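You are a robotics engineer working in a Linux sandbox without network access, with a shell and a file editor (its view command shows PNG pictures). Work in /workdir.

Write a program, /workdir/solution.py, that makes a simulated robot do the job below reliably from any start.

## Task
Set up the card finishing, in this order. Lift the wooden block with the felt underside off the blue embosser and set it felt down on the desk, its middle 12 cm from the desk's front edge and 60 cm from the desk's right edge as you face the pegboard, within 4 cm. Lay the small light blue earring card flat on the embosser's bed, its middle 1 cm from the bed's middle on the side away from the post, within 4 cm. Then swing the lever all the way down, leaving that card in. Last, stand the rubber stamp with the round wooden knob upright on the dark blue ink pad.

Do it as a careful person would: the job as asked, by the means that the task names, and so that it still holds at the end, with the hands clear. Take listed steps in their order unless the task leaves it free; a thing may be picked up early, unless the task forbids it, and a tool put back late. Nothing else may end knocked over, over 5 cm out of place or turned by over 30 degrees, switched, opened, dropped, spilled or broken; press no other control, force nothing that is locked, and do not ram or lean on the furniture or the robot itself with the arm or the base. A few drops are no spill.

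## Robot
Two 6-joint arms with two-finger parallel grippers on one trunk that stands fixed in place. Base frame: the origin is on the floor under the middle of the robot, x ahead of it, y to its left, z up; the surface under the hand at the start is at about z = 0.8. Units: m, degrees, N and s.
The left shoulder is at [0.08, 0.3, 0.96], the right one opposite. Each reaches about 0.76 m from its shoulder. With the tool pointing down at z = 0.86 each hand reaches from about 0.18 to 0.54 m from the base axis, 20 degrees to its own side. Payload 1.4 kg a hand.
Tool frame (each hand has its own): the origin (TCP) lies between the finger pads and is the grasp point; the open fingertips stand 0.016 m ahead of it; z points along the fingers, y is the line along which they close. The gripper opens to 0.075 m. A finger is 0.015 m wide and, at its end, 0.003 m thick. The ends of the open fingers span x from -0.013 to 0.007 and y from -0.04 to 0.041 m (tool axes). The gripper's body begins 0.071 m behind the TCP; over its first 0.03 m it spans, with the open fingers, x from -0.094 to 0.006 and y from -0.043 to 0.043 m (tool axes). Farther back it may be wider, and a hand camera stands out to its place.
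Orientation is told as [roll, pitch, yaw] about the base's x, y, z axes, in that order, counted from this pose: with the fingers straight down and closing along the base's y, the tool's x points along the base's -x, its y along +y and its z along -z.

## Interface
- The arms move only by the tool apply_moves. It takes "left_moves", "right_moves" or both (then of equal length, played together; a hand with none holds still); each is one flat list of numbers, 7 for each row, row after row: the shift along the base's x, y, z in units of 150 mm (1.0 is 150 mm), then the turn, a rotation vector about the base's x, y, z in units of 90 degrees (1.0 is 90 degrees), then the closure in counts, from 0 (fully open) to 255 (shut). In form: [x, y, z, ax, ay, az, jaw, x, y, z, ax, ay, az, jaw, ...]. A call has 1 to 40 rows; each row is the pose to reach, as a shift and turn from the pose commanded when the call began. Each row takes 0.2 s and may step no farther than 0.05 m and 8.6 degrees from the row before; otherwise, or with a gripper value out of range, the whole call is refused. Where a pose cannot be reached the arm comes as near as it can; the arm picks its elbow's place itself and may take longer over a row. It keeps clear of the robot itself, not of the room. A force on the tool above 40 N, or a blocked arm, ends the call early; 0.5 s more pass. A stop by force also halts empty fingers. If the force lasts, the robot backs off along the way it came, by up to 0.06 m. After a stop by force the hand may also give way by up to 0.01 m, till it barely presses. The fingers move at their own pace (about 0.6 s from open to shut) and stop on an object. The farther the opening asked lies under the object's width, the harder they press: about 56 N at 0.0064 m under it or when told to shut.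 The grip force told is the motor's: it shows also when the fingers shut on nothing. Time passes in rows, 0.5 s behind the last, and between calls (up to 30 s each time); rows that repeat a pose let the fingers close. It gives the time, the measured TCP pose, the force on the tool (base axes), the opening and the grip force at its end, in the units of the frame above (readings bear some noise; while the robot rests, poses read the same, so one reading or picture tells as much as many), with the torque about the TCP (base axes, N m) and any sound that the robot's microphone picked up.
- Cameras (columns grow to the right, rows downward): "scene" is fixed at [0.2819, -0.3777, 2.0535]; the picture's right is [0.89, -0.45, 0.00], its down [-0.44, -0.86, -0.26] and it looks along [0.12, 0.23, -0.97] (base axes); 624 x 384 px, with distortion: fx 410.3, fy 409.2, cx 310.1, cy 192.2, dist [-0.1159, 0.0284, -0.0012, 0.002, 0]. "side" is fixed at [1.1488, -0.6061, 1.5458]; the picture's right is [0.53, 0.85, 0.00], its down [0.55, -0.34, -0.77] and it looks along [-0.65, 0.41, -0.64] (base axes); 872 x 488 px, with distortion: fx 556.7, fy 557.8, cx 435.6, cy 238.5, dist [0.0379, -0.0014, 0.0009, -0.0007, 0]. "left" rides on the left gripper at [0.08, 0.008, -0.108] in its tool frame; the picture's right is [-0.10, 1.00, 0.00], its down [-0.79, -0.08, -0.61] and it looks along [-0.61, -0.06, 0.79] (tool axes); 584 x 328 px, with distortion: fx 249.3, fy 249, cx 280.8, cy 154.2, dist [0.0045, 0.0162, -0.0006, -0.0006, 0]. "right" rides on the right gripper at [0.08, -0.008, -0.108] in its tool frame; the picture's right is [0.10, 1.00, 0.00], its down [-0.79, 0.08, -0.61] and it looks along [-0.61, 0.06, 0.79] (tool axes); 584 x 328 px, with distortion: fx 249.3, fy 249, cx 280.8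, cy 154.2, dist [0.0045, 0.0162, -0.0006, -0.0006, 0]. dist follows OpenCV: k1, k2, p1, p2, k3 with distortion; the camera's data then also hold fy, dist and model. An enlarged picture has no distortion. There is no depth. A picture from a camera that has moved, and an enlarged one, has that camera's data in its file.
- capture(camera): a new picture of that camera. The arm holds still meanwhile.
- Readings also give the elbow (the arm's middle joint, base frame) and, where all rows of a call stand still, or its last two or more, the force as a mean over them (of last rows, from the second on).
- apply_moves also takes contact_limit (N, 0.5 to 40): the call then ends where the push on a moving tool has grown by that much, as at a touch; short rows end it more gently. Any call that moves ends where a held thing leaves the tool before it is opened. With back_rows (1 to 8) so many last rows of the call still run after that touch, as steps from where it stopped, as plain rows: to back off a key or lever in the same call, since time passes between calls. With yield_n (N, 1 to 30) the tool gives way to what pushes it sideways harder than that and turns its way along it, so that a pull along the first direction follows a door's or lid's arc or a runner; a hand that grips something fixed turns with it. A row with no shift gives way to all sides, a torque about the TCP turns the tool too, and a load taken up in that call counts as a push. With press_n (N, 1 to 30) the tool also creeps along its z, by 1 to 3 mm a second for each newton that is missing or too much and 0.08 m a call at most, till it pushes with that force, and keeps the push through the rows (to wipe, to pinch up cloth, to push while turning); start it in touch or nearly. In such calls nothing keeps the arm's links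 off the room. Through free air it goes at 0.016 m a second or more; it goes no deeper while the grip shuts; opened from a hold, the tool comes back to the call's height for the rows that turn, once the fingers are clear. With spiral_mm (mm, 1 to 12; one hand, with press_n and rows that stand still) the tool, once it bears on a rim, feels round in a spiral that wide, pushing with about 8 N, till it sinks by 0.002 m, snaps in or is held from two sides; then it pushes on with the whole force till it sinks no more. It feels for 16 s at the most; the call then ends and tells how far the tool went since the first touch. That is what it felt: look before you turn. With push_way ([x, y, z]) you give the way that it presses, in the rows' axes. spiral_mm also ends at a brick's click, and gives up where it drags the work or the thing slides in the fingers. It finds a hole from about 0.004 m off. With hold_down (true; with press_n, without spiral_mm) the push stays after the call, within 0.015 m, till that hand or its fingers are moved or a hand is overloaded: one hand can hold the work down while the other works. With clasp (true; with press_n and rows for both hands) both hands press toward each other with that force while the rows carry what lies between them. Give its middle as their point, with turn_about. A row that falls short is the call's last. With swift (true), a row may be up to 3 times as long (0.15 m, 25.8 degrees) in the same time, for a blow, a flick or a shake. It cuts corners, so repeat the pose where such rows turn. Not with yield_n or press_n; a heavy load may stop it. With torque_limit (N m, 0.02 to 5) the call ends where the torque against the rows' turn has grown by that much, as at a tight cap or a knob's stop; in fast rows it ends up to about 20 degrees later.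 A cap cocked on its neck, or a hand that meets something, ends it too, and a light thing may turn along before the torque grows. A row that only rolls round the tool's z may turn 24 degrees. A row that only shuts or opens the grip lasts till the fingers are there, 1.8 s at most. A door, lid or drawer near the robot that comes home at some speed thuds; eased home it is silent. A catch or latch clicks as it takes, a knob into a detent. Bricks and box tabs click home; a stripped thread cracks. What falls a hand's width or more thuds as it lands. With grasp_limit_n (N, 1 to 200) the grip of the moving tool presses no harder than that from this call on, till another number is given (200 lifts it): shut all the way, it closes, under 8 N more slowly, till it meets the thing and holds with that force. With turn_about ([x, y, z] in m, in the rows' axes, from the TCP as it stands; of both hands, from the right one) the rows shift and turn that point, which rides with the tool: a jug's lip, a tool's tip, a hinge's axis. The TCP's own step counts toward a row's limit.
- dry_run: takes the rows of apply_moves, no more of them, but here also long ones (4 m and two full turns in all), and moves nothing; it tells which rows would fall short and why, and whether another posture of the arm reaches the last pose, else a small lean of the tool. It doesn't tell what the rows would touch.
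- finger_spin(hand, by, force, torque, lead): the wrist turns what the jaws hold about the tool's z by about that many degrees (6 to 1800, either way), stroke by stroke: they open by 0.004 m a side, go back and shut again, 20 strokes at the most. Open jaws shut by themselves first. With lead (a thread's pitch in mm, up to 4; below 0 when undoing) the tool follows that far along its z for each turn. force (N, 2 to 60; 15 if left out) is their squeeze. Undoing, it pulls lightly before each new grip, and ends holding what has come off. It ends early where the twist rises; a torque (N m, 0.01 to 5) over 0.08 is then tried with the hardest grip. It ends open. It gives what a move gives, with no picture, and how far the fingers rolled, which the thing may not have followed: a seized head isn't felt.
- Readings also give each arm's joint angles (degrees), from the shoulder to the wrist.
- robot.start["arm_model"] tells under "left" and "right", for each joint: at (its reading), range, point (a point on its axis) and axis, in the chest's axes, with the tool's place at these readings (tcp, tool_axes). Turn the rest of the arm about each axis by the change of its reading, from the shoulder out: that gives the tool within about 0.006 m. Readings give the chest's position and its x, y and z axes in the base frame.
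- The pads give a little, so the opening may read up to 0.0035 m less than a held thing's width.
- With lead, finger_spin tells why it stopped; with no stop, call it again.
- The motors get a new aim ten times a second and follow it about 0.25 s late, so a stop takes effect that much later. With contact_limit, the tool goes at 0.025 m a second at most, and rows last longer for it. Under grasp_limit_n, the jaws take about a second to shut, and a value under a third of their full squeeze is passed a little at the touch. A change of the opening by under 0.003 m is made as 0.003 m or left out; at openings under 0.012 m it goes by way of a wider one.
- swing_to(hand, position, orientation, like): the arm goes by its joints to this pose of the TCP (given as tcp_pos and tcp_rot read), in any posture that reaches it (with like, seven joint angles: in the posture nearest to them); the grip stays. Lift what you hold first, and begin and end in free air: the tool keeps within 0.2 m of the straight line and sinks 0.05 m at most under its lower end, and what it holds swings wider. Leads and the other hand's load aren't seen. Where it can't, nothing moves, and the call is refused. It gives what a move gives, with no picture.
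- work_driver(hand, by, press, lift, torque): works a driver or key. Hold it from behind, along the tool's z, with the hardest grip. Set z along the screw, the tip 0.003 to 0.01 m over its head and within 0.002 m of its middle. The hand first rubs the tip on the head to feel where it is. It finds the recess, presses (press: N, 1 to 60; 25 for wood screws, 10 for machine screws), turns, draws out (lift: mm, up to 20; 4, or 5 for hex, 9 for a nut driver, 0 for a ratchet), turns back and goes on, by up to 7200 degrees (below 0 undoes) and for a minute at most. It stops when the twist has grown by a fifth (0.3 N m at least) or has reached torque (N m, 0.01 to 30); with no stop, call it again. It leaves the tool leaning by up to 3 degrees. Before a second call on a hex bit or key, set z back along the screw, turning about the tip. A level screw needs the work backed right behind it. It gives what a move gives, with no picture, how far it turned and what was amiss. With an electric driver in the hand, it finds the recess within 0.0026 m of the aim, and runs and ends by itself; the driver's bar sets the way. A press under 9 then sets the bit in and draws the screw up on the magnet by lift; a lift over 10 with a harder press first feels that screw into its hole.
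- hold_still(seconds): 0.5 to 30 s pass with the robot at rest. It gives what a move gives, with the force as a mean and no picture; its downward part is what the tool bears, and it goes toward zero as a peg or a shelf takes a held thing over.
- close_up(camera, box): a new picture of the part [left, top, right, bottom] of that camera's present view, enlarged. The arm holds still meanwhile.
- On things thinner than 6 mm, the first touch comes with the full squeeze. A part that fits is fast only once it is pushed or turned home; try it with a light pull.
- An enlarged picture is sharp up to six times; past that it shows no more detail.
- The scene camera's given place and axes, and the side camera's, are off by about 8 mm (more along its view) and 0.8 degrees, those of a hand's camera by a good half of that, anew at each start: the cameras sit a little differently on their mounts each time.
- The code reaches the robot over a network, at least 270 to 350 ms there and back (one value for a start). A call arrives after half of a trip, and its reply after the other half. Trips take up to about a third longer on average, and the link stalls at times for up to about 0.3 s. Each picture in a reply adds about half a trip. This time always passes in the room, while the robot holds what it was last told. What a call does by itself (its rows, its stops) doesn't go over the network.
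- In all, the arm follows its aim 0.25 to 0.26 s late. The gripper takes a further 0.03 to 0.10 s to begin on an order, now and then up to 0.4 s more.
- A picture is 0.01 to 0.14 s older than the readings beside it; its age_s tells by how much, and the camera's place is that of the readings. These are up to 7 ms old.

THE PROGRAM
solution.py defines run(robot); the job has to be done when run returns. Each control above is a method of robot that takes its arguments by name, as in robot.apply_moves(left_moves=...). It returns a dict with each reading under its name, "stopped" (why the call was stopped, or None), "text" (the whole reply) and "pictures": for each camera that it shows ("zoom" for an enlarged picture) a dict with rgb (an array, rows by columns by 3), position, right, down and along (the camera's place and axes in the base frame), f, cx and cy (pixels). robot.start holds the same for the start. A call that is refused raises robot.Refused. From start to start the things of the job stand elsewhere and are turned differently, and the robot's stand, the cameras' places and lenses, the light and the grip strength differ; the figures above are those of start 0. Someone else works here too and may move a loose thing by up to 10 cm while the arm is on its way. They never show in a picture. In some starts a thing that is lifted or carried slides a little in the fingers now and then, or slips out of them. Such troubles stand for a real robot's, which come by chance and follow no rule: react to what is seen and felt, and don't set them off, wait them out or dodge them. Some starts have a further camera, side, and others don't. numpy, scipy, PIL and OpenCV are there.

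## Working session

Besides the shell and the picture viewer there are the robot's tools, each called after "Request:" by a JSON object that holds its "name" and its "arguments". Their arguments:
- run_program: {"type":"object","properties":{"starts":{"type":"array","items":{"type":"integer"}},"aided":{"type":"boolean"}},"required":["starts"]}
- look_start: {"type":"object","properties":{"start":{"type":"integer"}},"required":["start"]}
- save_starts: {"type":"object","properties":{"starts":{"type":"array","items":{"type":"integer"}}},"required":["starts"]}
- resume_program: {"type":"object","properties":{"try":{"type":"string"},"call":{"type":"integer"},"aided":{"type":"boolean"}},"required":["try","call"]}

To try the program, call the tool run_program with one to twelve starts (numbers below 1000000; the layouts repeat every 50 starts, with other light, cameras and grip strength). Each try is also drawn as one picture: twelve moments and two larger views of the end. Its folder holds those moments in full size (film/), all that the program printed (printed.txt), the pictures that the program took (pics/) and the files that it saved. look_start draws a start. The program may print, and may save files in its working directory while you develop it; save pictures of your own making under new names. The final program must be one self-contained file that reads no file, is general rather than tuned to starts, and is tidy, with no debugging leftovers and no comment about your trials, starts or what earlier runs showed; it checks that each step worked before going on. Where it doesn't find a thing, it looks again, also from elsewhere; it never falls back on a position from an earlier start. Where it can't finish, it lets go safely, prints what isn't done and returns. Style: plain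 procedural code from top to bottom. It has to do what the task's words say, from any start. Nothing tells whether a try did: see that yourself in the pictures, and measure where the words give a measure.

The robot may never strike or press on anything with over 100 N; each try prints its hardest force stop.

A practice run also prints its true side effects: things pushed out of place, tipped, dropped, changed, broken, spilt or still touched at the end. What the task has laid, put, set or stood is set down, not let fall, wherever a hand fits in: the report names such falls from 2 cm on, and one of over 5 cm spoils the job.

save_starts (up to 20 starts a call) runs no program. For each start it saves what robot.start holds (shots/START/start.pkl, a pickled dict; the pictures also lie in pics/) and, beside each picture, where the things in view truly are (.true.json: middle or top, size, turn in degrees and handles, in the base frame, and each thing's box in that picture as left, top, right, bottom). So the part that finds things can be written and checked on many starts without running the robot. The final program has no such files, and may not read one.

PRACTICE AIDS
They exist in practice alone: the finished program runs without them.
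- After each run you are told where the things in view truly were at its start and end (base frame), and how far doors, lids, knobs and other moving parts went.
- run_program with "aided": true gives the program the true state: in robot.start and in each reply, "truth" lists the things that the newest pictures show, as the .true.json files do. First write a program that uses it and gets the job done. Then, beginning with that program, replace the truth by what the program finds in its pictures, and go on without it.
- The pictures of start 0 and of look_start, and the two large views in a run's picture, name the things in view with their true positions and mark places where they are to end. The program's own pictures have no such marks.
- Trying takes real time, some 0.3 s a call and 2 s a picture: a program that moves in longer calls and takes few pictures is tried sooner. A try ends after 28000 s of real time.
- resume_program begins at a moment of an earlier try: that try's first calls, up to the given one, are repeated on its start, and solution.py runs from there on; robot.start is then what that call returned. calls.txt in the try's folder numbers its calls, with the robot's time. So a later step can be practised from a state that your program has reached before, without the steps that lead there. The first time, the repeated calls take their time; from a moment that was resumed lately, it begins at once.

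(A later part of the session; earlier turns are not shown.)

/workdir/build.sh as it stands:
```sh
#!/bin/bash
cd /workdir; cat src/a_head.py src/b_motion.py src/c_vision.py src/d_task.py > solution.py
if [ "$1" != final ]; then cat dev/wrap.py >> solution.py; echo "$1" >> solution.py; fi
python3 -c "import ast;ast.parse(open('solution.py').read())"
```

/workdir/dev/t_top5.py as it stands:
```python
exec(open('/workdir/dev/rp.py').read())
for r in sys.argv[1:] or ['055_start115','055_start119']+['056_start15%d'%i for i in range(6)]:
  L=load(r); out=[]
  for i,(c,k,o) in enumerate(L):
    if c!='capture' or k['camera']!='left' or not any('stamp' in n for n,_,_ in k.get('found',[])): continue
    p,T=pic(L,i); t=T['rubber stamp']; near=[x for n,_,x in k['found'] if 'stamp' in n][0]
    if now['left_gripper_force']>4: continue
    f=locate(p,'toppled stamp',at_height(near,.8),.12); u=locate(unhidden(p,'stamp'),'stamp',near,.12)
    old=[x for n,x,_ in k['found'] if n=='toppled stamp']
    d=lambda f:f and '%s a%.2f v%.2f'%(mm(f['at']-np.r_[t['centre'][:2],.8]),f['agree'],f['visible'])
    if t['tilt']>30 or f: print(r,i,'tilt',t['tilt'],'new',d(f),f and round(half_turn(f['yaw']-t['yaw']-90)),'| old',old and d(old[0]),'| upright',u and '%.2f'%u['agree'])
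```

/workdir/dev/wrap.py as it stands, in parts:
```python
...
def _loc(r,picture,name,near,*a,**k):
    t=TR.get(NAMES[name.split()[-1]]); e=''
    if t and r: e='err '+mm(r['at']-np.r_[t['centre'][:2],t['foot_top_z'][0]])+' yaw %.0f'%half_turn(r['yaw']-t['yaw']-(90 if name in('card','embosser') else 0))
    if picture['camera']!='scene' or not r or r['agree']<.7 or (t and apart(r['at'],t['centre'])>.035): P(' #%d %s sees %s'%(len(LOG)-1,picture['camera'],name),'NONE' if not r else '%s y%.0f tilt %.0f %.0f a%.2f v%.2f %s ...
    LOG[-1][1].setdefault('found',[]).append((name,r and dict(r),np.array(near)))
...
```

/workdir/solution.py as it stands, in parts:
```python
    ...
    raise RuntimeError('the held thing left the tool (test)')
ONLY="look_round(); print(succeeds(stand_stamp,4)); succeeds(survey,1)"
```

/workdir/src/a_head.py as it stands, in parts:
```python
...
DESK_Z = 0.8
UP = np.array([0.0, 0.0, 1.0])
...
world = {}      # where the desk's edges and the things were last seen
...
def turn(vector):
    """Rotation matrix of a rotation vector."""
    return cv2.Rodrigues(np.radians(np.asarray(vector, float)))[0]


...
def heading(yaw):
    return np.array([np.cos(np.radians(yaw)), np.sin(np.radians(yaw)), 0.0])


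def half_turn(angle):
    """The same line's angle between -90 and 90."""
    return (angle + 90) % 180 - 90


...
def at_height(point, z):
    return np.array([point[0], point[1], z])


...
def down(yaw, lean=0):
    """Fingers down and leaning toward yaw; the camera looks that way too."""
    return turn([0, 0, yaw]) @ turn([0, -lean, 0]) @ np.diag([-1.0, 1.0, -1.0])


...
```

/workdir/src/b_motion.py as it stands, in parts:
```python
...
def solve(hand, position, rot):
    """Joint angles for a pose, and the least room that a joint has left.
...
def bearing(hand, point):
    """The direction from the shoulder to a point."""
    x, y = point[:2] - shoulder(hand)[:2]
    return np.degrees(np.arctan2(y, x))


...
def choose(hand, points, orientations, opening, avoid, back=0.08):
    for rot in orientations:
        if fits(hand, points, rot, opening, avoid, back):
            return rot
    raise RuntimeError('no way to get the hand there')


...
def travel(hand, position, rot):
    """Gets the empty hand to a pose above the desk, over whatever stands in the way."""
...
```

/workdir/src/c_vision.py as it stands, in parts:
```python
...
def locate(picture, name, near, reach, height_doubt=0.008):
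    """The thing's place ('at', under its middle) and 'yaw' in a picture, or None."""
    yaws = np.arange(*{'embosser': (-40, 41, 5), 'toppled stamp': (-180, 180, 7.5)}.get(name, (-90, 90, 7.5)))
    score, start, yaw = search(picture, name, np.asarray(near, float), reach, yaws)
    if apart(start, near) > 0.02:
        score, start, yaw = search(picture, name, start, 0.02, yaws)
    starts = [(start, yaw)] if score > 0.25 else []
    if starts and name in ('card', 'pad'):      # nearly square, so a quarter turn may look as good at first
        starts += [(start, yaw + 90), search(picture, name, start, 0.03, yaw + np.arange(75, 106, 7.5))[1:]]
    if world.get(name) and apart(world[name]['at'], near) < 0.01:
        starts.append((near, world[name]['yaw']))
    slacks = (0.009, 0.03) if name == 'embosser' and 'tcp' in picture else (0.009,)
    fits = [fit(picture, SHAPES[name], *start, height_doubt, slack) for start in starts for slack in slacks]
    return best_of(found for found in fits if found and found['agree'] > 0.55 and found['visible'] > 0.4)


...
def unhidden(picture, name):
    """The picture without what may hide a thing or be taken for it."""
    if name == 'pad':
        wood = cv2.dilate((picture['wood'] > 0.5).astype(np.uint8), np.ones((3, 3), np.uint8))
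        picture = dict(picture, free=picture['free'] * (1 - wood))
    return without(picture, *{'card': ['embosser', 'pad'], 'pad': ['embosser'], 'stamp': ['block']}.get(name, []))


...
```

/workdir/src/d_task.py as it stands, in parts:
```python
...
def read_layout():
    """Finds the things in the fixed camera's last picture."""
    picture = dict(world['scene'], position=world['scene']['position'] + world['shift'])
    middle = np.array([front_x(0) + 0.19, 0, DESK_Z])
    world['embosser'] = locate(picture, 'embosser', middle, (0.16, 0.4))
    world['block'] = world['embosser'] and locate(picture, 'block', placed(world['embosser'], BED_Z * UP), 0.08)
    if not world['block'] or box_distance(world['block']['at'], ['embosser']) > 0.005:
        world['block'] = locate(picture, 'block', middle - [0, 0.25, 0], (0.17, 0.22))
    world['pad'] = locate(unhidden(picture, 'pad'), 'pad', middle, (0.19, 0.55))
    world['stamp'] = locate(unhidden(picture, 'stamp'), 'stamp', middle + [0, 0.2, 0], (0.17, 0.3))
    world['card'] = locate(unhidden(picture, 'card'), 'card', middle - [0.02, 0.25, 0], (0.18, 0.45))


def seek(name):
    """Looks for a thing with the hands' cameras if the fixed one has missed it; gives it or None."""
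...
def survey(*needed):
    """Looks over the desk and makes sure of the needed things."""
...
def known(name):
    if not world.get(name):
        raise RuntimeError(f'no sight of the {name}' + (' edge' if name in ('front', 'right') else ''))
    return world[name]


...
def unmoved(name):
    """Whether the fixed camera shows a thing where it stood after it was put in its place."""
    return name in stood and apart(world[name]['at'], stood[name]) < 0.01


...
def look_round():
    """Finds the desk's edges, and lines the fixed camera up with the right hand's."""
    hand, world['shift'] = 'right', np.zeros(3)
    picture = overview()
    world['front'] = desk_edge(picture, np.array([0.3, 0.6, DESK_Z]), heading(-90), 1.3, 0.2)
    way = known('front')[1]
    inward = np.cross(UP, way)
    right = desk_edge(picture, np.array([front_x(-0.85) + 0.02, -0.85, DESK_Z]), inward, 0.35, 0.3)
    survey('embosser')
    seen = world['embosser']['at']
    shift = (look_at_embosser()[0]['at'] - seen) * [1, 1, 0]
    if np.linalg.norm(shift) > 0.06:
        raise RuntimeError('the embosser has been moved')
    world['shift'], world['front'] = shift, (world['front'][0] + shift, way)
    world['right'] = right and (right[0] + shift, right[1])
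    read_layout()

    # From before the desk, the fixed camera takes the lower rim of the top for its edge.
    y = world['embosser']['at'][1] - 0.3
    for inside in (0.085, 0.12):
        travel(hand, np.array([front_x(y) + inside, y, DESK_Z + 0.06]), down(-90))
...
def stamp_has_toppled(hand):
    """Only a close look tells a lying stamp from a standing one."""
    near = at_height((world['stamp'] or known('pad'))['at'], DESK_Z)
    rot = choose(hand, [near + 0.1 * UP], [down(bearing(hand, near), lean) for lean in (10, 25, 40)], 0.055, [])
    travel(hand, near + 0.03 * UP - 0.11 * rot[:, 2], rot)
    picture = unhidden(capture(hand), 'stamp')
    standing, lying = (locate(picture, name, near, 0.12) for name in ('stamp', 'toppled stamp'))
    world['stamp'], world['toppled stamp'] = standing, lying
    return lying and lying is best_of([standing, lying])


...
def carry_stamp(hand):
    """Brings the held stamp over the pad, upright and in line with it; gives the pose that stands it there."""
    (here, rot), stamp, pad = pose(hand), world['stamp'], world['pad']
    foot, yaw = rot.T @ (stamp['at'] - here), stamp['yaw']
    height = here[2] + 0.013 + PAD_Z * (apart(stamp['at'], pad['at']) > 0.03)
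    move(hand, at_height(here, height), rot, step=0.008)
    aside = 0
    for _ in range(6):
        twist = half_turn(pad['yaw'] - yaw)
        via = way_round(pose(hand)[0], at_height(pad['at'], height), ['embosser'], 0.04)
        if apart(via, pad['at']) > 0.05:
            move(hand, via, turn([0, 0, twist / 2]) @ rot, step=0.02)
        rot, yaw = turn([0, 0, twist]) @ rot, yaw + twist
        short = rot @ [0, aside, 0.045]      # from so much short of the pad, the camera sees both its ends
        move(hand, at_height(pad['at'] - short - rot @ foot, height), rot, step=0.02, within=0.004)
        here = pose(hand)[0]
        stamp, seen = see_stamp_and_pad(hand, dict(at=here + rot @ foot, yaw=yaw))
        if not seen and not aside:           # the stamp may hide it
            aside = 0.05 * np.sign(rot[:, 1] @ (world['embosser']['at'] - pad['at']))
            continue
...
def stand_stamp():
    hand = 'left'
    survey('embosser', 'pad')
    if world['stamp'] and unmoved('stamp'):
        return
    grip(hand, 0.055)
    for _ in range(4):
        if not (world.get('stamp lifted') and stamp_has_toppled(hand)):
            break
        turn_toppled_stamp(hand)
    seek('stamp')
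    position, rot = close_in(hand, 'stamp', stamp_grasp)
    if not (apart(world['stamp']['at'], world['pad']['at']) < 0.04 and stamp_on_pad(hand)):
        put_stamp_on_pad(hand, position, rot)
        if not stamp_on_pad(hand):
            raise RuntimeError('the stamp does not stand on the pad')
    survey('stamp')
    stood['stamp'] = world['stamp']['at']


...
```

View /workdir/dev/m1.png

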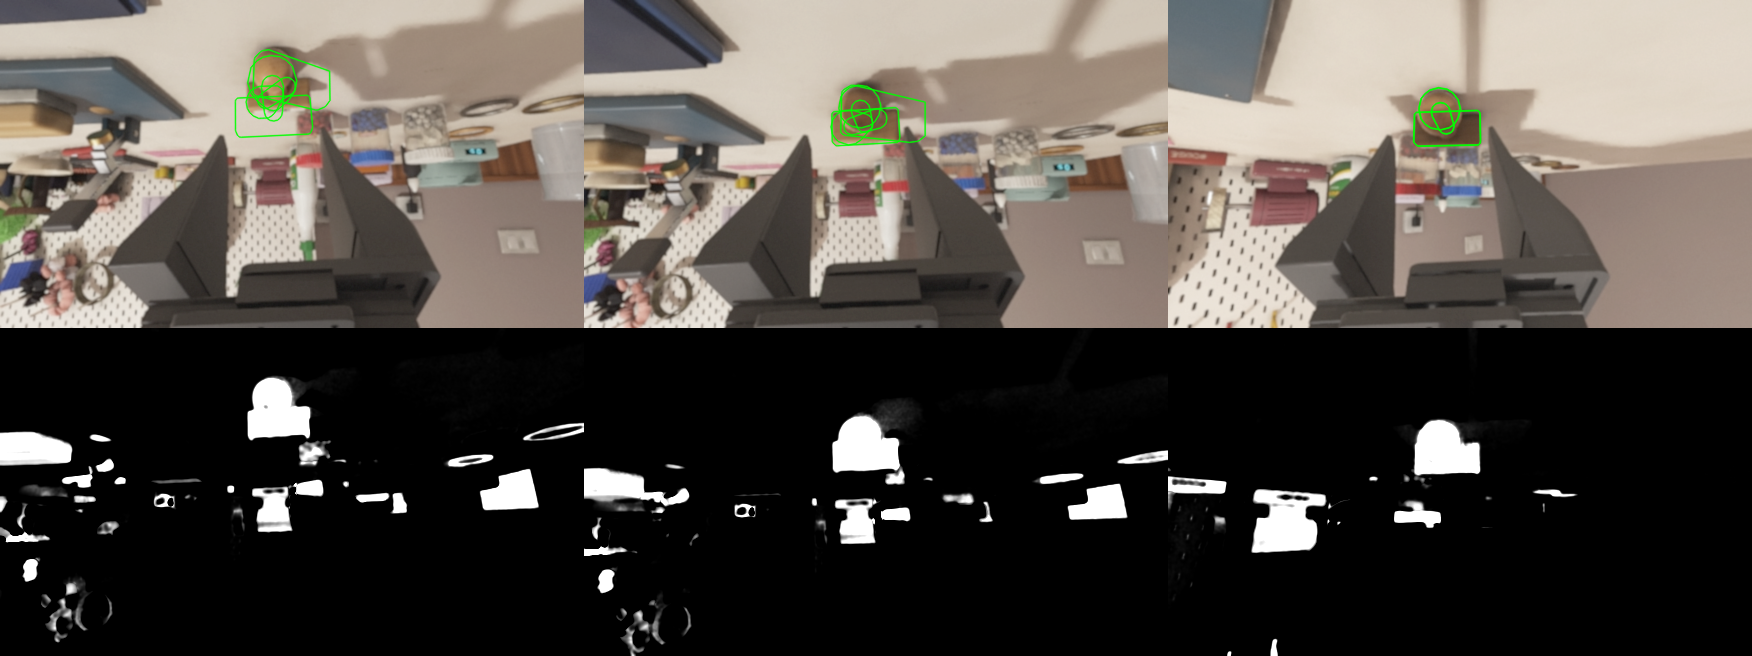

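```bash
cd /workdir; python3 - <<'EOF'
def sub(f,a,b):
    s=open(f).read(); assert s.count(a)==1,(f,a,s.count(a)); open(f,'w').write(s.replace(a,b))
sub('src/c_vision.py',"(0.009, 0.03) if name == 'embosser' and 'tcp' in picture","(0.009, 0.03) if name in ('embosser', 'toppled stamp') and 'tcp' in picture")
EOF
sed -i "s/f=locate(p,'toppled stamp',at_height(near,.8),.12)/f=locate(p,'toppled stamp',near,.12)/; s/if now\['left_gripper_force'\]>4: continue/if now['left_gripper_force']>4 or (r[:3]=='055' and i not in (220,233,235,251)): continue/" dev/t_top5.py; python3 dev/t_top5.py | cut -c4-130
```

```text
_start115 220 tilt 89 new [6 -10 -1] a0.94 v1.00 0 | old [] | upright None
_start115 233 tilt 89 new [5 -9 -1] a0.87 v1.00 0 | old [] | upright None
_start115 235 tilt 89 new [5 -9 -1] a0.90 v1.00 0 | old [] | upright None
_start119 233 tilt 0 new [24 -10 -3] a0.62 v1.00 -3 | old [] | upright 1.00
_start119 235 tilt 0 new [9 -11 1] a0.61 v1.00 -1 | old [] | upright 0.97
_start119 251 tilt 89 new [1 -2 -0] a0.80 v1.00 -4 | old [] | upright None
_start150 46 tilt 89 new [-0 2 0] a0.90 v1.00 -3 | old [-5 1 3] a0.93 v1.00 | upright None
_start150 49 tilt 89 new [-3 -2 4] a0.92 v1.00 -2 | old [-2 2 8] a0.88 v1.00 | upright None
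_start150 51 tilt 89 new [-0 -0 -1] a0.74 v0.55 -2 | old [-4 -4 5] a0.84 v0.50 | upright None
_start150 55 tilt 89 new [-3 -3 -1] a0.87 v1.00 -2 | old [-3 -1 10] a0.84 v1.00 | upright None
_start150 70 tilt 89 new [1 -6 -2] a0.94 v1.00 -3 | old [-4 -7 5] a0.95 v1.00 | upright None
_start150 73 tilt 89 new [-1 -1 -0] a0.96 v1.00 -2 | old [-3 2 5] a0.99 v1.00 | upright None
_start150 75 tilt 89 new [-1 -2 -1] a0.97 v1.00 -2 | old [-3 1 4] a1.00 v1.00 | upright None
_start152 25 tilt 0 new [13 -4 5] a0.57 v1.00 -3 | old [] | upright 1.00
_start152 27 tilt 0 new [13 0 4] a0.61 v1.00 -3 | old [] | upright 0.99
_start152 46 tilt 89 new [-1 0 -1] a0.75 v1.00 -3 | old [4 1 2] a0.81 v1.00 | upright None
_start152 49 tilt 89 new [-3 -2 -9] a0.81 v1.00 -3 | old [-6 -1 -3] a0.84 v1.00 | upright None
_start152 51 tilt 89 new [0 -1 -12] a0.87 v0.93 -2 | old [-1 -1 -9] a0.89 v1.00 | upright None
_start152 64 tilt 89 new [-6 6 -3] a0.84 v1.00 -5 | old [-9 -11 4] a0.79 v1.00 | upright None
_start152 67 tilt 89 new [1 -6 0] a0.90 v1.00 -2 | old [1 -3 6] a0.89 v1.00 | upright None
_start152 69 tilt 89 new [0 -7 -2] a0.94 v0.98 -2 | old [1 -4 2] a0.87 v1.00 | upright None
_start152 104 tilt 89 new [-5 4 -10] a0.89 v0.89 -1 | old [-0 5 -10] a0.73 v0.95 | upright None
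_start152 107 tilt 89 new [-5 4 0] a0.91 v0.78 -2 | old [-6 1 -9] a0.87 v1.00 | upright 0.79
_start152 109 tilt 89 new [-1 1 2] a0.78 v0.70 -4 | old None | upright None
_start152 110 tilt 89 new [-1 1 2] a0.78 v0.70 -4 | old None | upright None
_start152 111 tilt 89 new [-1 1 2] a0.78 v0.70 -4 | old None | upright None
_start152 124 tilt 89 new [1 4 -7] a0.72 v0.85 -3 | old [-30 3 6] a0.68 v0.81 | upright None
_start152 127 tilt 89 new [-0 2 -4] a0.75 v1.00 -2 | old [-27 -1 7] a0.59 v1.00 | upright 0.56
_start152 129 tilt 89 new [-1 2 -3] a0.75 v1.00 -2 | old [-21 -0 4] a0.60 v1.00 | upright None
_start152 143 tilt 89 new [-3 5 -5] a0.86 v1.00 -5 | old [-6 -12 4] a0.81 v1.00 | upright None
_start152 146 tilt 89 new [2 -5 -1] a0.93 v1.00 -2 | old [2 -2 5] a0.89 v1.00 | upright None
_start152 148 tilt 89 new [1 -6 -2] a0.92 v1.00 -2 | old [2 -1 3] a0.84 v1.00 | upright None
_start152 163 tilt 89 new [-1 6 -2] a0.75 v1.00 -3 | old [2 12 0] a0.78 v1.00 | upright None
_start152 166 tilt 89 new [-5 2 -10] a0.82 v1.00 -4 | old [-7 0 -5] a0.86 v1.00 | upright None
_start152 168 tilt 89 new [1 5 -11] a0.94 v1.00 -3 | old [-4 1 -6] a0.93 v1.00 | upright None
_start153 45 tilt 89 new [-0 -1 -2] a0.87 v0.92 -1 | old [7 -5 12] a0.95 v0.93 | upright None
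_start153 48 tilt 89 new [-4 3 5] a0.93 v1.00 0 | old [-7 4 10] a0.95 v1.00 | upright None
_start153 50 tilt 89 new [-3 2 2] a0.95 v1.00 1 | old [-7 3 8] a0.92 v1.00 | upright None
_start154 24 tilt 0 new [10 -66 1] a0.65 v1.00 3 | old [] | upright 0.98
_start154 45 tilt 89 new [-0 -7 1] a0.82 v1.00 1 | old [2 -10 7] a0.74 v1.00 | upright None
_start154 48 tilt 89 new [3 -0 8] a0.90 v0.97 1 | old [1 3 12] a0.92 v0.97 | upright None
_start154 50 tilt 89 new [1 -1 7] a0.90 v1.00 1 | old [-2 3 12] a0.87 v1.00 | upright None
_start155 45 tilt 89 new [-1 5 2] a0.88 v1.00 0 | old [-2 1 8] a0.97 v1.00 | upright None
_start155 48 tilt 89 new [-5 4 -1] a0.91 v1.00 1 | old [-8 4 5] a0.93 v1.00 | upright None
_start155 50 tilt 89 new [-4 3 -4] a0.98 v1.00 2 | old [-8 4 2] a0.92 v1.00 | upright None
```

```bash
cd /workdir; python3 - <<'EOF'
def sub(f,a,b):
    s=open(f).read(); assert s.count(a)==1,(f,a,s.count(a)); open(f,'w').write(s.replace(a,b))
f='src/d_task.py'
sub(f,"""    world['stamp'] = locate(unhidden(picture, 'stamp'), 'stamp', middle + [0, 0.2, 0], (0.17, 0.3))
""","""    for name in ('stamp', 'toppled stamp'):
        world[name] = locate(unhidden(picture, 'stamp'), name, middle + [0, 0.2, 0], (0.17, 0.3))
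""")
sub(f,"""    near = at_height((world['stamp'] or known('pad'))['at'], DESK_Z)
    rot = choose(hand, [near + 0.1 * UP], [down(bearing(hand, near), lean) for lean in (10, 25, 40)], 0.055, [])
    travel(hand, near + 0.03 * UP - 0.11 * rot[:, 2], rot)
""","""    near = at_height((world['stamp'] or world['toppled stamp'] or known('pad'))['at'], DESK_Z)
    yaw = bearing(hand, near)
    post = near + 0.13 * UP - 0.06 * heading(yaw)
    travel(hand, post, choose(hand, [post], [down(yaw, lean) for lean in (0, 10, 20, 30)], 0.055, [], 0))
""")
sub(f,"""    survey('embosser', 'pad')
    if world['stamp'] and unmoved('stamp'):
        return
""","""    survey('embosser')
    if world['stamp'] and unmoved('stamp'):
        return
    seek('pad')
""")
sub(f,"""        twist = half_turn(pad['yaw'] - yaw)
        via =""","""        twist = half_turn(pad['yaw'] - yaw)
        if abs(twist) > 70 and solve(hand, at_height(pad['at'], height), turn([0, 0, twist]) @ rot)[1] < 2:
            twist -= 180 * np.sign(twist)
        via =""")
sub('dev/wrap.py',"    if picture['camera']!='scene' or not r","    if name=='toppled stamp' and picture['camera']=='scene' and (not t or t['tilt']<30): return\n    if picture['camera']!='scene' or not r")
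EOF
sed -i 's/succeeds(stand_stamp,4)/succeeds(stand_stamp,7)/; s/sg\*38/sg*45/' dev/topple.txt
./build.sh "$(cat dev/topple.txt)"; awk 'length>120{print FILENAME":"FNR": "length}' src/*.py
```

```text
(no output)
```

Request:
{"name": "run_program", "arguments": {"starts": [152,156,157,158,159,160,161,162], "aided": true}}

```text
start 152: the program ran to its end; ended at 523 s after 221 calls; force stops 0; side effects: none; picture: runs/057_start152/film.png
truly, at the start (base frame, m): felt wiping block middle [0.495, 0.005, 0.829], turned -90.0 degrees; desk front top [0.43, 0.0, 0.8], turned -90.0 degrees; earring card middle [0.526, -0.074, 0.8], turned -78.0 degrees; embosser bed top [0.51, 0.05, 0.812], turned -90.0 degrees; embosser lever middle [0.534, 0.05, 0.88], turned to -0.0 degrees (shut 0.0, open 45.0); rubber stamp middle [0.54, 0.294, 0.839], turned 84.0 degrees; ink pad middle [0.372, 0.134, 0.807], turned -87.0 degrees; red jar lid middle [0.615, 0.29, 0.867], turned -90.0 degrees; red bead jar middle [0.615, 0.29, 0.835], turned -90.0 degrees; blue jar lid middle [0.615, 0.365, 0.867], turned -90.0 degrees; blue bead jar middle [0.615, 0.365, 0.835], turned -90.0 degrees; white jar lid middle [0.615, 0.44, 0.867], turned -90.0 degrees; white bead jar middle [0.615, 0.44, 0.835], turned -90.0 degrees; index card middle [0.615, -0.47, 0.801], turned -90.0 degrees; card embosser middle [0.515, 0.05, 0.821], turned -90.0 degrees; bangle middle [0.62, 0.53, 0.803], turned -90.0 degrees
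truly, at the end (base frame, m): felt wiping block middle [0.495, 0.005, 0.829], turned -90.0 degrees; desk front top [0.43, 0.0, 0.8], turned -90.0 degrees; earring card middle [0.526, -0.074, 0.8], turned -78.0 degrees; embosser bed top [0.51, 0.05, 0.812], turned -90.0 degrees; embosser lever middle [0.534, 0.05, 0.88], turned to -0.0 degrees (shut 0.0, open 45.0); rubber stamp middle [0.373, 0.131, 0.854], turned -87.0 degrees; ink pad middle [0.37, 0.135, 0.807], turned -87.0 degrees
truly, parts that move: embosser lever turns from 0 (shut) to 45 (open) degrees: -0 at the start, -0 to -0 on the way, -0 at the end; right top drawer slides from 0 (shut) to 360 (open) mm: 0 at the start, 0 to 0 on the way, 0 at the end; wide shallow drawer slides from 0 (shut) to 360 (open) mm: 0 at the start, 0 to 0 on the way, 0 at the end; counter plus key slides from 0 (shut) to 2 (open) mm: -0 at the start, -0 to -0 on the way, -0 at the end
stand_stamp: the held thing left the tool (test)
stand_stamp: the arm fell short of a pose
stand_stamp: stopped in row 9 (left hand): the held thing left the tool; the commanded pose is now the measured one
stand_stamp: stopped in row 10 (left hand): the held thing left the tool; the commanded pose is now the measured one
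stand_stamp: stopped in row 11 (left hand): the held thing left the tool; the commanded pose is now the measured one
stand_stamp: the arm fell short of a pose
True

start 156: the program ran to its end; ended at 212 s after 89 calls; force stops 0; side effects: none; picture: runs/057_start156/film.png
truly, at the start (base frame, m): felt wiping block middle [0.495, -0.045, 0.829], turned -90.0 degrees; desk front top [0.43, -0.05, 0.8], turned -90.0 degrees; earring card middle [0.396, -0.075, 0.8], turned -175.0 degrees; embosser bed top [0.51, 0.0, 0.812], turned -90.0 degrees; embosser lever middle [0.534, 0.0, 0.88], turned to -0.0 degrees (shut 0.0, open 45.0); rubber stamp middle [0.537, 0.234, 0.839], turned -124.0 degrees; ink pad middle [0.354, 0.095, 0.807], turned 6.0 degrees; blue jar lid middle [0.615, 0.315, 0.867], turned -90.0 degrees; blue bead jar middle [0.615, 0.315, 0.835], turned -90.0 degrees; red jar lid middle [0.615, 0.24, 0.867], turned -90.0 degrees; red bead jar middle [0.615, 0.24, 0.835], turned -90.0 degrees; white jar lid middle [0.615, 0.39, 0.867], turned -90.0 degrees; white bead jar middle [0.615, 0.39, 0.835], turned -90.0 degrees; bangle middle [0.62, 0.48, 0.803], turned -90.0 degrees; index card middle [0.615, -0.52, 0.801], turned -90.0 degrees; card embosser middle [0.515, 0.0, 0.821], turned -90.0 degrees
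truly, at the end (base frame, m): felt wiping block middle [0.495, -0.045, 0.829], turned -90.0 degrees; desk front top [0.43, -0.05, 0.8], turned -90.0 degrees; earring card middle [0.396, -0.075, 0.8], turned -175.0 degrees; embosser bed top [0.51, 0.0, 0.812], turned -90.0 degrees; embosser lever middle [0.534, 0.0, 0.88], turned to -0.0 degrees (shut 0.0, open 45.0); rubber stamp middle [0.36, 0.095, 0.854], turned -175.0 degrees; ink pad middle [0.354, 0.095, 0.807], turned 6.0 degrees
truly, parts that move: embosser lever turns from 0 (shut) to 45 (open) degrees: -0 at the start, -0 to -0 on the way, -0 at the end; wide shallow drawer slides from 0 (shut) to 360 (open) mm: 0 at the start, 0 to 0 on the way, 0 at the end; right top drawer slides from 0 (shut) to 360 (open) mm: 0 at the start, 0 to 0 on the way, 0 at the end; tare key slides from 0 (shut) to 2 (open) mm: -0 at the start, -0 to -0 on the way, -0 at the end
stand_stamp: the held thing left the tool (test)
True

start 157: the program ran to its end; ended at 372 s after 162 calls; force stops 3, the hardest at 40 N; side effects: none; picture: runs/057_start157/film.png
truly, at the start (base frame, m): felt wiping block middle [0.495, -0.045, 0.829], turned -90.0 degrees; desk front top [0.43, -0.05, 0.8], turned -90.0 degrees; earring card middle [0.509, -0.127, 0.8], turned -19.0 degrees; embosser bed top [0.51, 0.0, 0.812], turned -90.0 degrees; embosser lever middle [0.534, 0.0, 0.88], turned to -0.0 degrees (shut 0.0, open 45.0); rubber stamp middle [0.499, 0.289, 0.839], turned 167.0 degrees; ink pad middle [0.369, 0.056, 0.807], turned -140.0 degrees; blue jar lid middle [0.615, 0.315, 0.867], turned -90.0 degrees; blue bead jar middle [0.615, 0.315, 0.835], turned -90.0 degrees; red jar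 lid middle [0.615, 0.24, 0.867], turned -90.0 degrees; red bead jar middle [0.615, 0.24, 0.835], turned -90.0 degrees; white jar lid middle [0.615, 0.39, 0.867], turned -90.0 degrees; white bead jar middle [0.615, 0.39, 0.835], turned -90.0 degrees; bangle middle [0.62, 0.48, 0.803], turned -90.0 degrees; index card middle [0.615, -0.52, 0.801], turned -90.0 degrees; card embosser middle [0.515, 0.0, 0.821], turned -90.0 degrees
truly, at the end (base frame, m): felt wiping block middle [0.495, -0.045, 0.829], turned -90.0 degrees; desk front top [0.43, -0.05, 0.8], turned -90.0 degrees; earring card middle [0.509, -0.127, 0.8], turned -19.0 degrees; embosser bed top [0.51, 0.0, 0.812], turned -90.0 degrees; embosser lever middle [0.534, 0.0, 0.88], turned to -0.0 degrees (shut 0.0, open 45.0); rubber stamp middle [0.367, 0.06, 0.854], turned -140.0 degrees; ink pad middle [0.369, 0.056, 0.807], turned -140.0 degrees
truly, parts that move: embosser lever turns from 0 (shut) to 45 (open) degrees: -0 at the start, -0 to -0 on the way, -0 at the end; wide shallow drawer slides from 0 (shut) to 360 (open) mm: 0 at the start, 0 to 0 on the way, 0 at the end; right top drawer slides from 0 (shut) to 360 (open) mm: 0 at the start, 0 to 0 on the way, 0 at the end; tare key slides from 0 (shut) to 2 (open) mm: -0 at the start, -0 to -0 on the way, -0 at the end; left top drawer slides from 0 (shut) to 360 (open) mm: 0 at the start, 0 to 0 on the way, 0 at the end
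stand_stamp: the held thing left the tool (test)
stand_stamp: stopped in row 1 (left hand): the force on the tool passed its limit at 40 N (the readings are from after the stop); the commanded pose is now the measured one
stand_stamp: stopped in row 1 (left hand): the force on the tool passed its limit at 40 N (the readings are from after the stop); the commanded pose is now the measured one
stand_stamp: stopped in row 1 (left hand): the force on the tool passed its limit at 40 N (the readings are from after the stop); the commanded pose is now the measured one
True

start 158: the program ran to its end; ended at 219 s after 92 calls; force stops 0; side effects: none; picture: runs/057_start158/film.png
truly, at the start (base frame, m): felt wiping block middle [0.545, -0.095, 0.829], turned -90.0 degrees; desk front top [0.48, -0.1, 0.8], turned -90.0 degrees; earring card middle [0.432, -0.2, 0.8], turned -142.0 degrees; embosser bed top [0.56, -0.05, 0.812], turned -90.0 degrees; embosser lever middle [0.584, -0.05, 0.88], turned to -0.0 degrees (shut 0.0, open 45.0); rubber stamp middle [0.542, 0.149, 0.839], turned -165.0 degrees; ink pad middle [0.374, 0.089, 0.807], turned -58.0 degrees; white jar lid middle [0.665, 0.34, 0.867], turned -90.0 degrees; blue jar lid middle [0.665, 0.265, 0.867], turned -90.0 degrees; white bead jar middle [0.665, 0.34, 0.835], turned -90.0 degrees; blue bead jar middle [0.665, 0.265, 0.835], turned -90.0 degrees; red jar lid middle [0.665, 0.19, 0.867], turned -90.0 degrees; red bead jar middle [0.665, 0.19, 0.835], turned -90.0 degrees; bangle middle [0.67, 0.43, 0.803], turned -90.0 degrees; card embosser middle [0.565, -0.05, 0.821], turned -90.0 degrees; wide shallow drawer middle [0.543, -0.089, 0.698], slid to 0.0 (shut 0.0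, open 0.36)
truly, at the end (base frame, m): felt wiping block middle [0.545, -0.095, 0.829], turned -90.0 degrees; desk front top [0.48, -0.1, 0.8], turned -90.0 degrees; earring card middle [0.432, -0.2, 0.8], turned -142.0 degrees; embosser bed top [0.56, -0.05, 0.812], turned -90.0 degrees; embosser lever middle [0.584, -0.05, 0.88], turned to -0.0 degrees (shut 0.0, open 45.0); rubber stamp middle [0.375, 0.087, 0.854], turned 122.0 degrees; ink pad middle [0.374, 0.089, 0.807], turned -58.0 degrees
truly, parts that move: embosser lever turns from 0 (shut) to 45 (open) degrees: -0 at the start, -0 to -0 on the way, -0 at the end; wide shallow drawer slides from 0 (shut) to 360 (open) mm: 0 at the start, 0 to 0 on the way, 0 at the end; right top drawer slides from 0 (shut) to 360 (open) mm: 0 at the start, 0 to 0 on the way, 0 at the end
stand_stamp: the held thing left the tool (test)
True

start 159: the program ran to its end; ended at 154 s after 66 calls; force stops 0; side effects: none; picture: runs/057_start159/film.png
truly, at the start (base frame, m): felt wiping block middle [0.495, -0.095, 0.829], turned -90.0 degrees; desk front top [0.43, -0.1, 0.8], turned -90.0 degrees; earring card middle [0.541, -0.202, 0.8], turned 173.0 degrees; embosser bed top [0.51, -0.05, 0.812], turned -90.0 degrees; embosser lever middle [0.534, -0.05, 0.88], turned to -0.0 degrees (shut 0.0, open 45.0); rubber stamp middle [0.46, 0.168, 0.839], turned 133.0 degrees; ink pad middle [0.341, 0.008, 0.807], turned 97.0 degrees; blue jar lid middle [0.615, 0.265, 0.867], turned -90.0 degrees; white jar lid middle [0.615, 0.34, 0.867], turned -90.0 degrees; blue bead jar middle [0.615, 0.265, 0.835], turned -90.0 degrees; white bead jar middle [0.615, 0.34, 0.835], turned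 -90.0 degrees; red jar lid middle [0.615, 0.19, 0.867], turned -90.0 degrees; red bead jar middle [0.615, 0.19, 0.835], turned -90.0 degrees; bangle middle [0.62, 0.43, 0.803], turned -90.0 degrees; card embosser middle [0.515, -0.05, 0.821], turned -90.0 degrees; wide shallow drawer middle [0.493, -0.089, 0.698], slid to 0.0 (shut 0.0, open 0.36)
truly, at the end (base frame, m): felt wiping block middle [0.495, -0.095, 0.829], turned -90.0 degrees; desk front top [0.43, -0.1, 0.8], turned -90.0 degrees; earring card middle [0.541, -0.202, 0.8], turned 173.0 degrees; embosser bed top [0.51, -0.05, 0.812], turned -90.0 degrees; embosser lever middle [0.534, -0.05, 0.88], turned to -0.0 degrees (shut 0.0, open 45.0); rubber stamp middle [0.344, 0.003, 0.854], turned 94.0 degrees; ink pad middle [0.341, 0.008, 0.807], turned 97.0 degrees
truly, parts that move: embosser lever turns from 0 (shut) to 45 (open) degrees: -0 at the start, -0 to -0 on the way, -0 at the end; wide shallow drawer slides from 0 (shut) to 360 (open) mm: 0 at the start, 0 to 0 on the way, 0 at the end; right top drawer slides from 0 (shut) to 360 (open) mm: 0 at the start, 0 to 0 on the way, 0 at the end; tare key slides from 0 (shut) to 2 (open) mm: -0 at the start, -0 to -0 on the way, -0 at the end
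stand_stamp: the held thing left the tool (test)
True

start 160: the program ran to its end; ended at 259 s after 115 calls; force stops 1, the hardest at 40 N; side effects: none; picture: runs/057_start160/film.png
truly, at the start (base frame, m): felt wiping block middle [0.445, -0.095, 0.829], turned -90.0 degrees; desk front top [0.38, -0.1, 0.8], turned -90.0 degrees; earring card middle [0.281, -0.259, 0.8], turned 102.0 degrees; embosser bed top [0.46, -0.05, 0.812], turned -90.0 degrees; embosser lever middle [0.484, -0.05, 0.88], turned to -0.0 degrees (shut 0.0, open 45.0); rubber stamp middle [0.365, 0.24, 0.839], turned 24.0 degrees; ink pad middle [0.328, 0.098, 0.807], turned 178.0 degrees; blue jar lid middle [0.565, 0.265, 0.867], turned -90.0 degrees; white jar lid middle [0.565, 0.34, 0.867], turned -90.0 degrees; blue bead jar middle [0.565, 0.265, 0.835], turned -90.0 degrees; white bead jar middle [0.565, 0.34, 0.835], turned -90.0 degrees; red jar lid middle [0.565, 0.19, 0.867], turned -90.0 degrees; red bead jar middle [0.565, 0.19, 0.835], turned -90.0 degrees; bangle middle [0.57, 0.43, 0.803], turned -90.0 degrees; card embosser middle [0.465, -0.05, 0.821], turned -90.0 degrees; bangle middle [0.57, 0.515, 0.803], turned -90.0 degrees
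truly, at the end (base frame, m): felt wiping block middle [0.445, -0.095, 0.829], turned -90.0 degrees; desk front top [0.38, -0.1, 0.8], turned -90.0 degrees; earring card middle [0.281, -0.259, 0.8], turned 102.0 degrees; embosser bed top [0.46, -0.05, 0.812], turned -90.0 degrees; embosser lever middle [0.484, -0.05, 0.88], turned to -0.0 degrees (shut 0.0, open 45.0); rubber stamp middle [0.332, 0.097, 0.854], turned -2.0 degrees; ink pad middle [0.328, 0.098, 0.807], turned 178.0 degrees
truly, parts that move: embosser lever turns from 0 (shut) to 45 (open) degrees: -0 at the start, -0 to -0 on the way, -0 at the end; wide shallow drawer slides from 0 (shut) to 360 (open) mm: 0 at the start, 0 to 0 on the way, 0 at the end; tare key slides from 0 (shut) to 2 (open) mm: -0 at the start, -0 to -0 on the way, -0 at the end; right top drawer slides from 0 (shut) to 360 (open) mm: 0 at the start, 0 to 0 on the way, 0 at the end; counter plus key slides from 0 (shut) to 2 (open) mm: -0 at the start, -0 to -0 on the way, -0 at the end; left top drawer slides from 0 (shut) to 360 (open) mm: 0 at the start, 0 to 0 on the way, 0 at the end
stand_stamp: the held thing left the tool (test)
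stand_stamp: stopped in row 1 (left hand): the force on the tool passed its limit at 40 N (the readings are from after the stop); the commanded pose is now the measured one
True

start 161: the program ran to its end; ended at 213 s after 89 calls; force stops 0; side effects: none; picture: runs/057_start161/film.png
truly, at the start (base frame, m): felt wiping block middle [0.495, 0.005, 0.829], turned -90.0 degrees; desk front top [0.43, 0.0, 0.8], turned -90.0 degrees; earring card middle [0.554, -0.076, 0.8], turned -8.0 degrees; embosser bed top [0.51, 0.05, 0.812], turned -90.0 degrees; embosser lever middle [0.534, 0.05, 0.88], turned to -0.0 degrees (shut 0.0, open 45.0); rubber stamp middle [0.49, 0.356, 0.839], turned -1.0 degrees; ink pad middle [0.367, 0.106, 0.807], turned -140.0 degrees; red jar lid middle [0.615, 0.29, 0.867], turned -90.0 degrees; red bead jar middle [0.615, 0.29, 0.835], turned -90.0 degrees; blue jar lid middle [0.615, 0.365, 0.867], turned -90.0 degrees; blue bead jar middle [0.615, 0.365, 0.835], turned -90.0 degrees; white jar lid middle [0.615, 0.44, 0.867], turned -90.0 degrees; white bead jar middle [0.615, 0.44, 0.835], turned -90.0 degrees; card embosser middle [0.515, 0.05, 0.821], turned -90.0 degrees; index card middle [0.615, -0.47, 0.801], turned -90.0 degrees; bangle middle [0.62, 0.53, 0.803], turned -90.0 degrees
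truly, at the end (base frame, m): felt wiping block middle [0.495, 0.005, 0.829], turned -90.0 degrees; desk front top [0.43, 0.0, 0.8], turned -90.0 degrees; earring card middle [0.554, -0.076, 0.8], turned -8.0 degrees; embosser bed top [0.51, 0.05, 0.812], turned -90.0 degrees; embosser lever middle [0.534, 0.05, 0.88], turned to -0.0 degrees (shut 0.0, open 45.0); rubber stamp middle [0.373, 0.103, 0.854], turned 38.0 degrees; ink pad middle [0.367, 0.106, 0.807], turned -140.0 degrees
truly, parts that move: embosser lever turns from 0 (shut) to 45 (open) degrees: -0 at the start, -0 to -0 on the way, -0 at the end; right top drawer slides from 0 (shut) to 360 (open) mm: 0 at the start, 0 to 0 on the way, 0 at the end; wide shallow drawer slides from 0 (shut) to 360 (open) mm: 0 at the start, 0 to 0 on the way, 0 at the end; counter plus key slides from 0 (shut) to 2 (open) mm: -0 at the start, -0 to -0 on the way, -0 at the end
stand_stamp: the held thing left the tool (test)
True

start 162: the program ran to its end; ended at 211 s after 86 calls; force stops 0; side effects: none; picture: runs/057_start162/film.png
truly, at the start (base frame, m): felt wiping block middle [0.445, 0.005, 0.829], turned -90.0 degrees; desk front top [0.38, 0.0, 0.8], turned -90.0 degrees; earring card middle [0.457, -0.13, 0.8], turned -55.0 degrees; embosser bed top [0.46, 0.05, 0.812], turned -90.0 degrees; embosser lever middle [0.484, 0.05, 0.88], turned to -0.0 degrees (shut 0.0, open 45.0); rubber stamp middle [0.495, 0.223, 0.839], turned -9.0 degrees; ink pad middle [0.417, 0.31, 0.807], turned 106.0 degrees; red jar lid middle [0.565, 0.29, 0.867], turned -90.0 degrees; red bead jar middle [0.565, 0.29, 0.835], turned -90.0 degrees; blue jar lid middle [0.565, 0.365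, 0.867], turned -90.0 degrees; blue bead jar middle [0.565, 0.365, 0.835], turned -90.0 degrees; white jar lid middle [0.565, 0.44, 0.867], turned -90.0 degrees; index card middle [0.565, -0.47, 0.801], turned -90.0 degrees; card embosser middle [0.465, 0.05, 0.821], turned -90.0 degrees; resin pendant middle [0.68, 0.29, 0.803], turned 0.0 degrees; resin pendant middle [0.68, 0.345, 0.803], turned 0.0 degrees
truly, at the end (base frame, m): felt wiping block middle [0.445, 0.005, 0.829], turned -90.0 degrees; desk front top [0.38, 0.0, 0.8], turned -90.0 degrees; earring card middle [0.457, -0.13, 0.8], turned -55.0 degrees; embosser bed top [0.46, 0.05, 0.812], turned -90.0 degrees; embosser lever middle [0.484, 0.05, 0.88], turned to -0.0 degrees (shut 0.0, open 45.0); rubber stamp middle [0.418, 0.312, 0.854], turned -71.0 degrees; ink pad middle [0.417, 0.31, 0.807], turned 106.0 degrees
truly, parts that move: embosser lever turns from 0 (shut) to 45 (open) degrees: -0 at the start, -0 to -0 on the way, -0 at the end; right top drawer slides from 0 (shut) to 360 (open) mm: 0 at the start, 0 to 0 on the way, 0 at the end; wide shallow drawer slides from 0 (shut) to 360 (open) mm: 0 at the start, 0 to 0 on the way, 0 at the end; counter plus key slides from 0 (shut) to 2 (open) mm: -0 at the start, -0 to -0 on the way, -0 at the end; spray bottle trigger turns from 0 (shut) to 20 (open) degrees: -0 at the start, -0 to -0 on the way, -0 at the end
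stand_stamp: the held thing left the tool (test)
True
```

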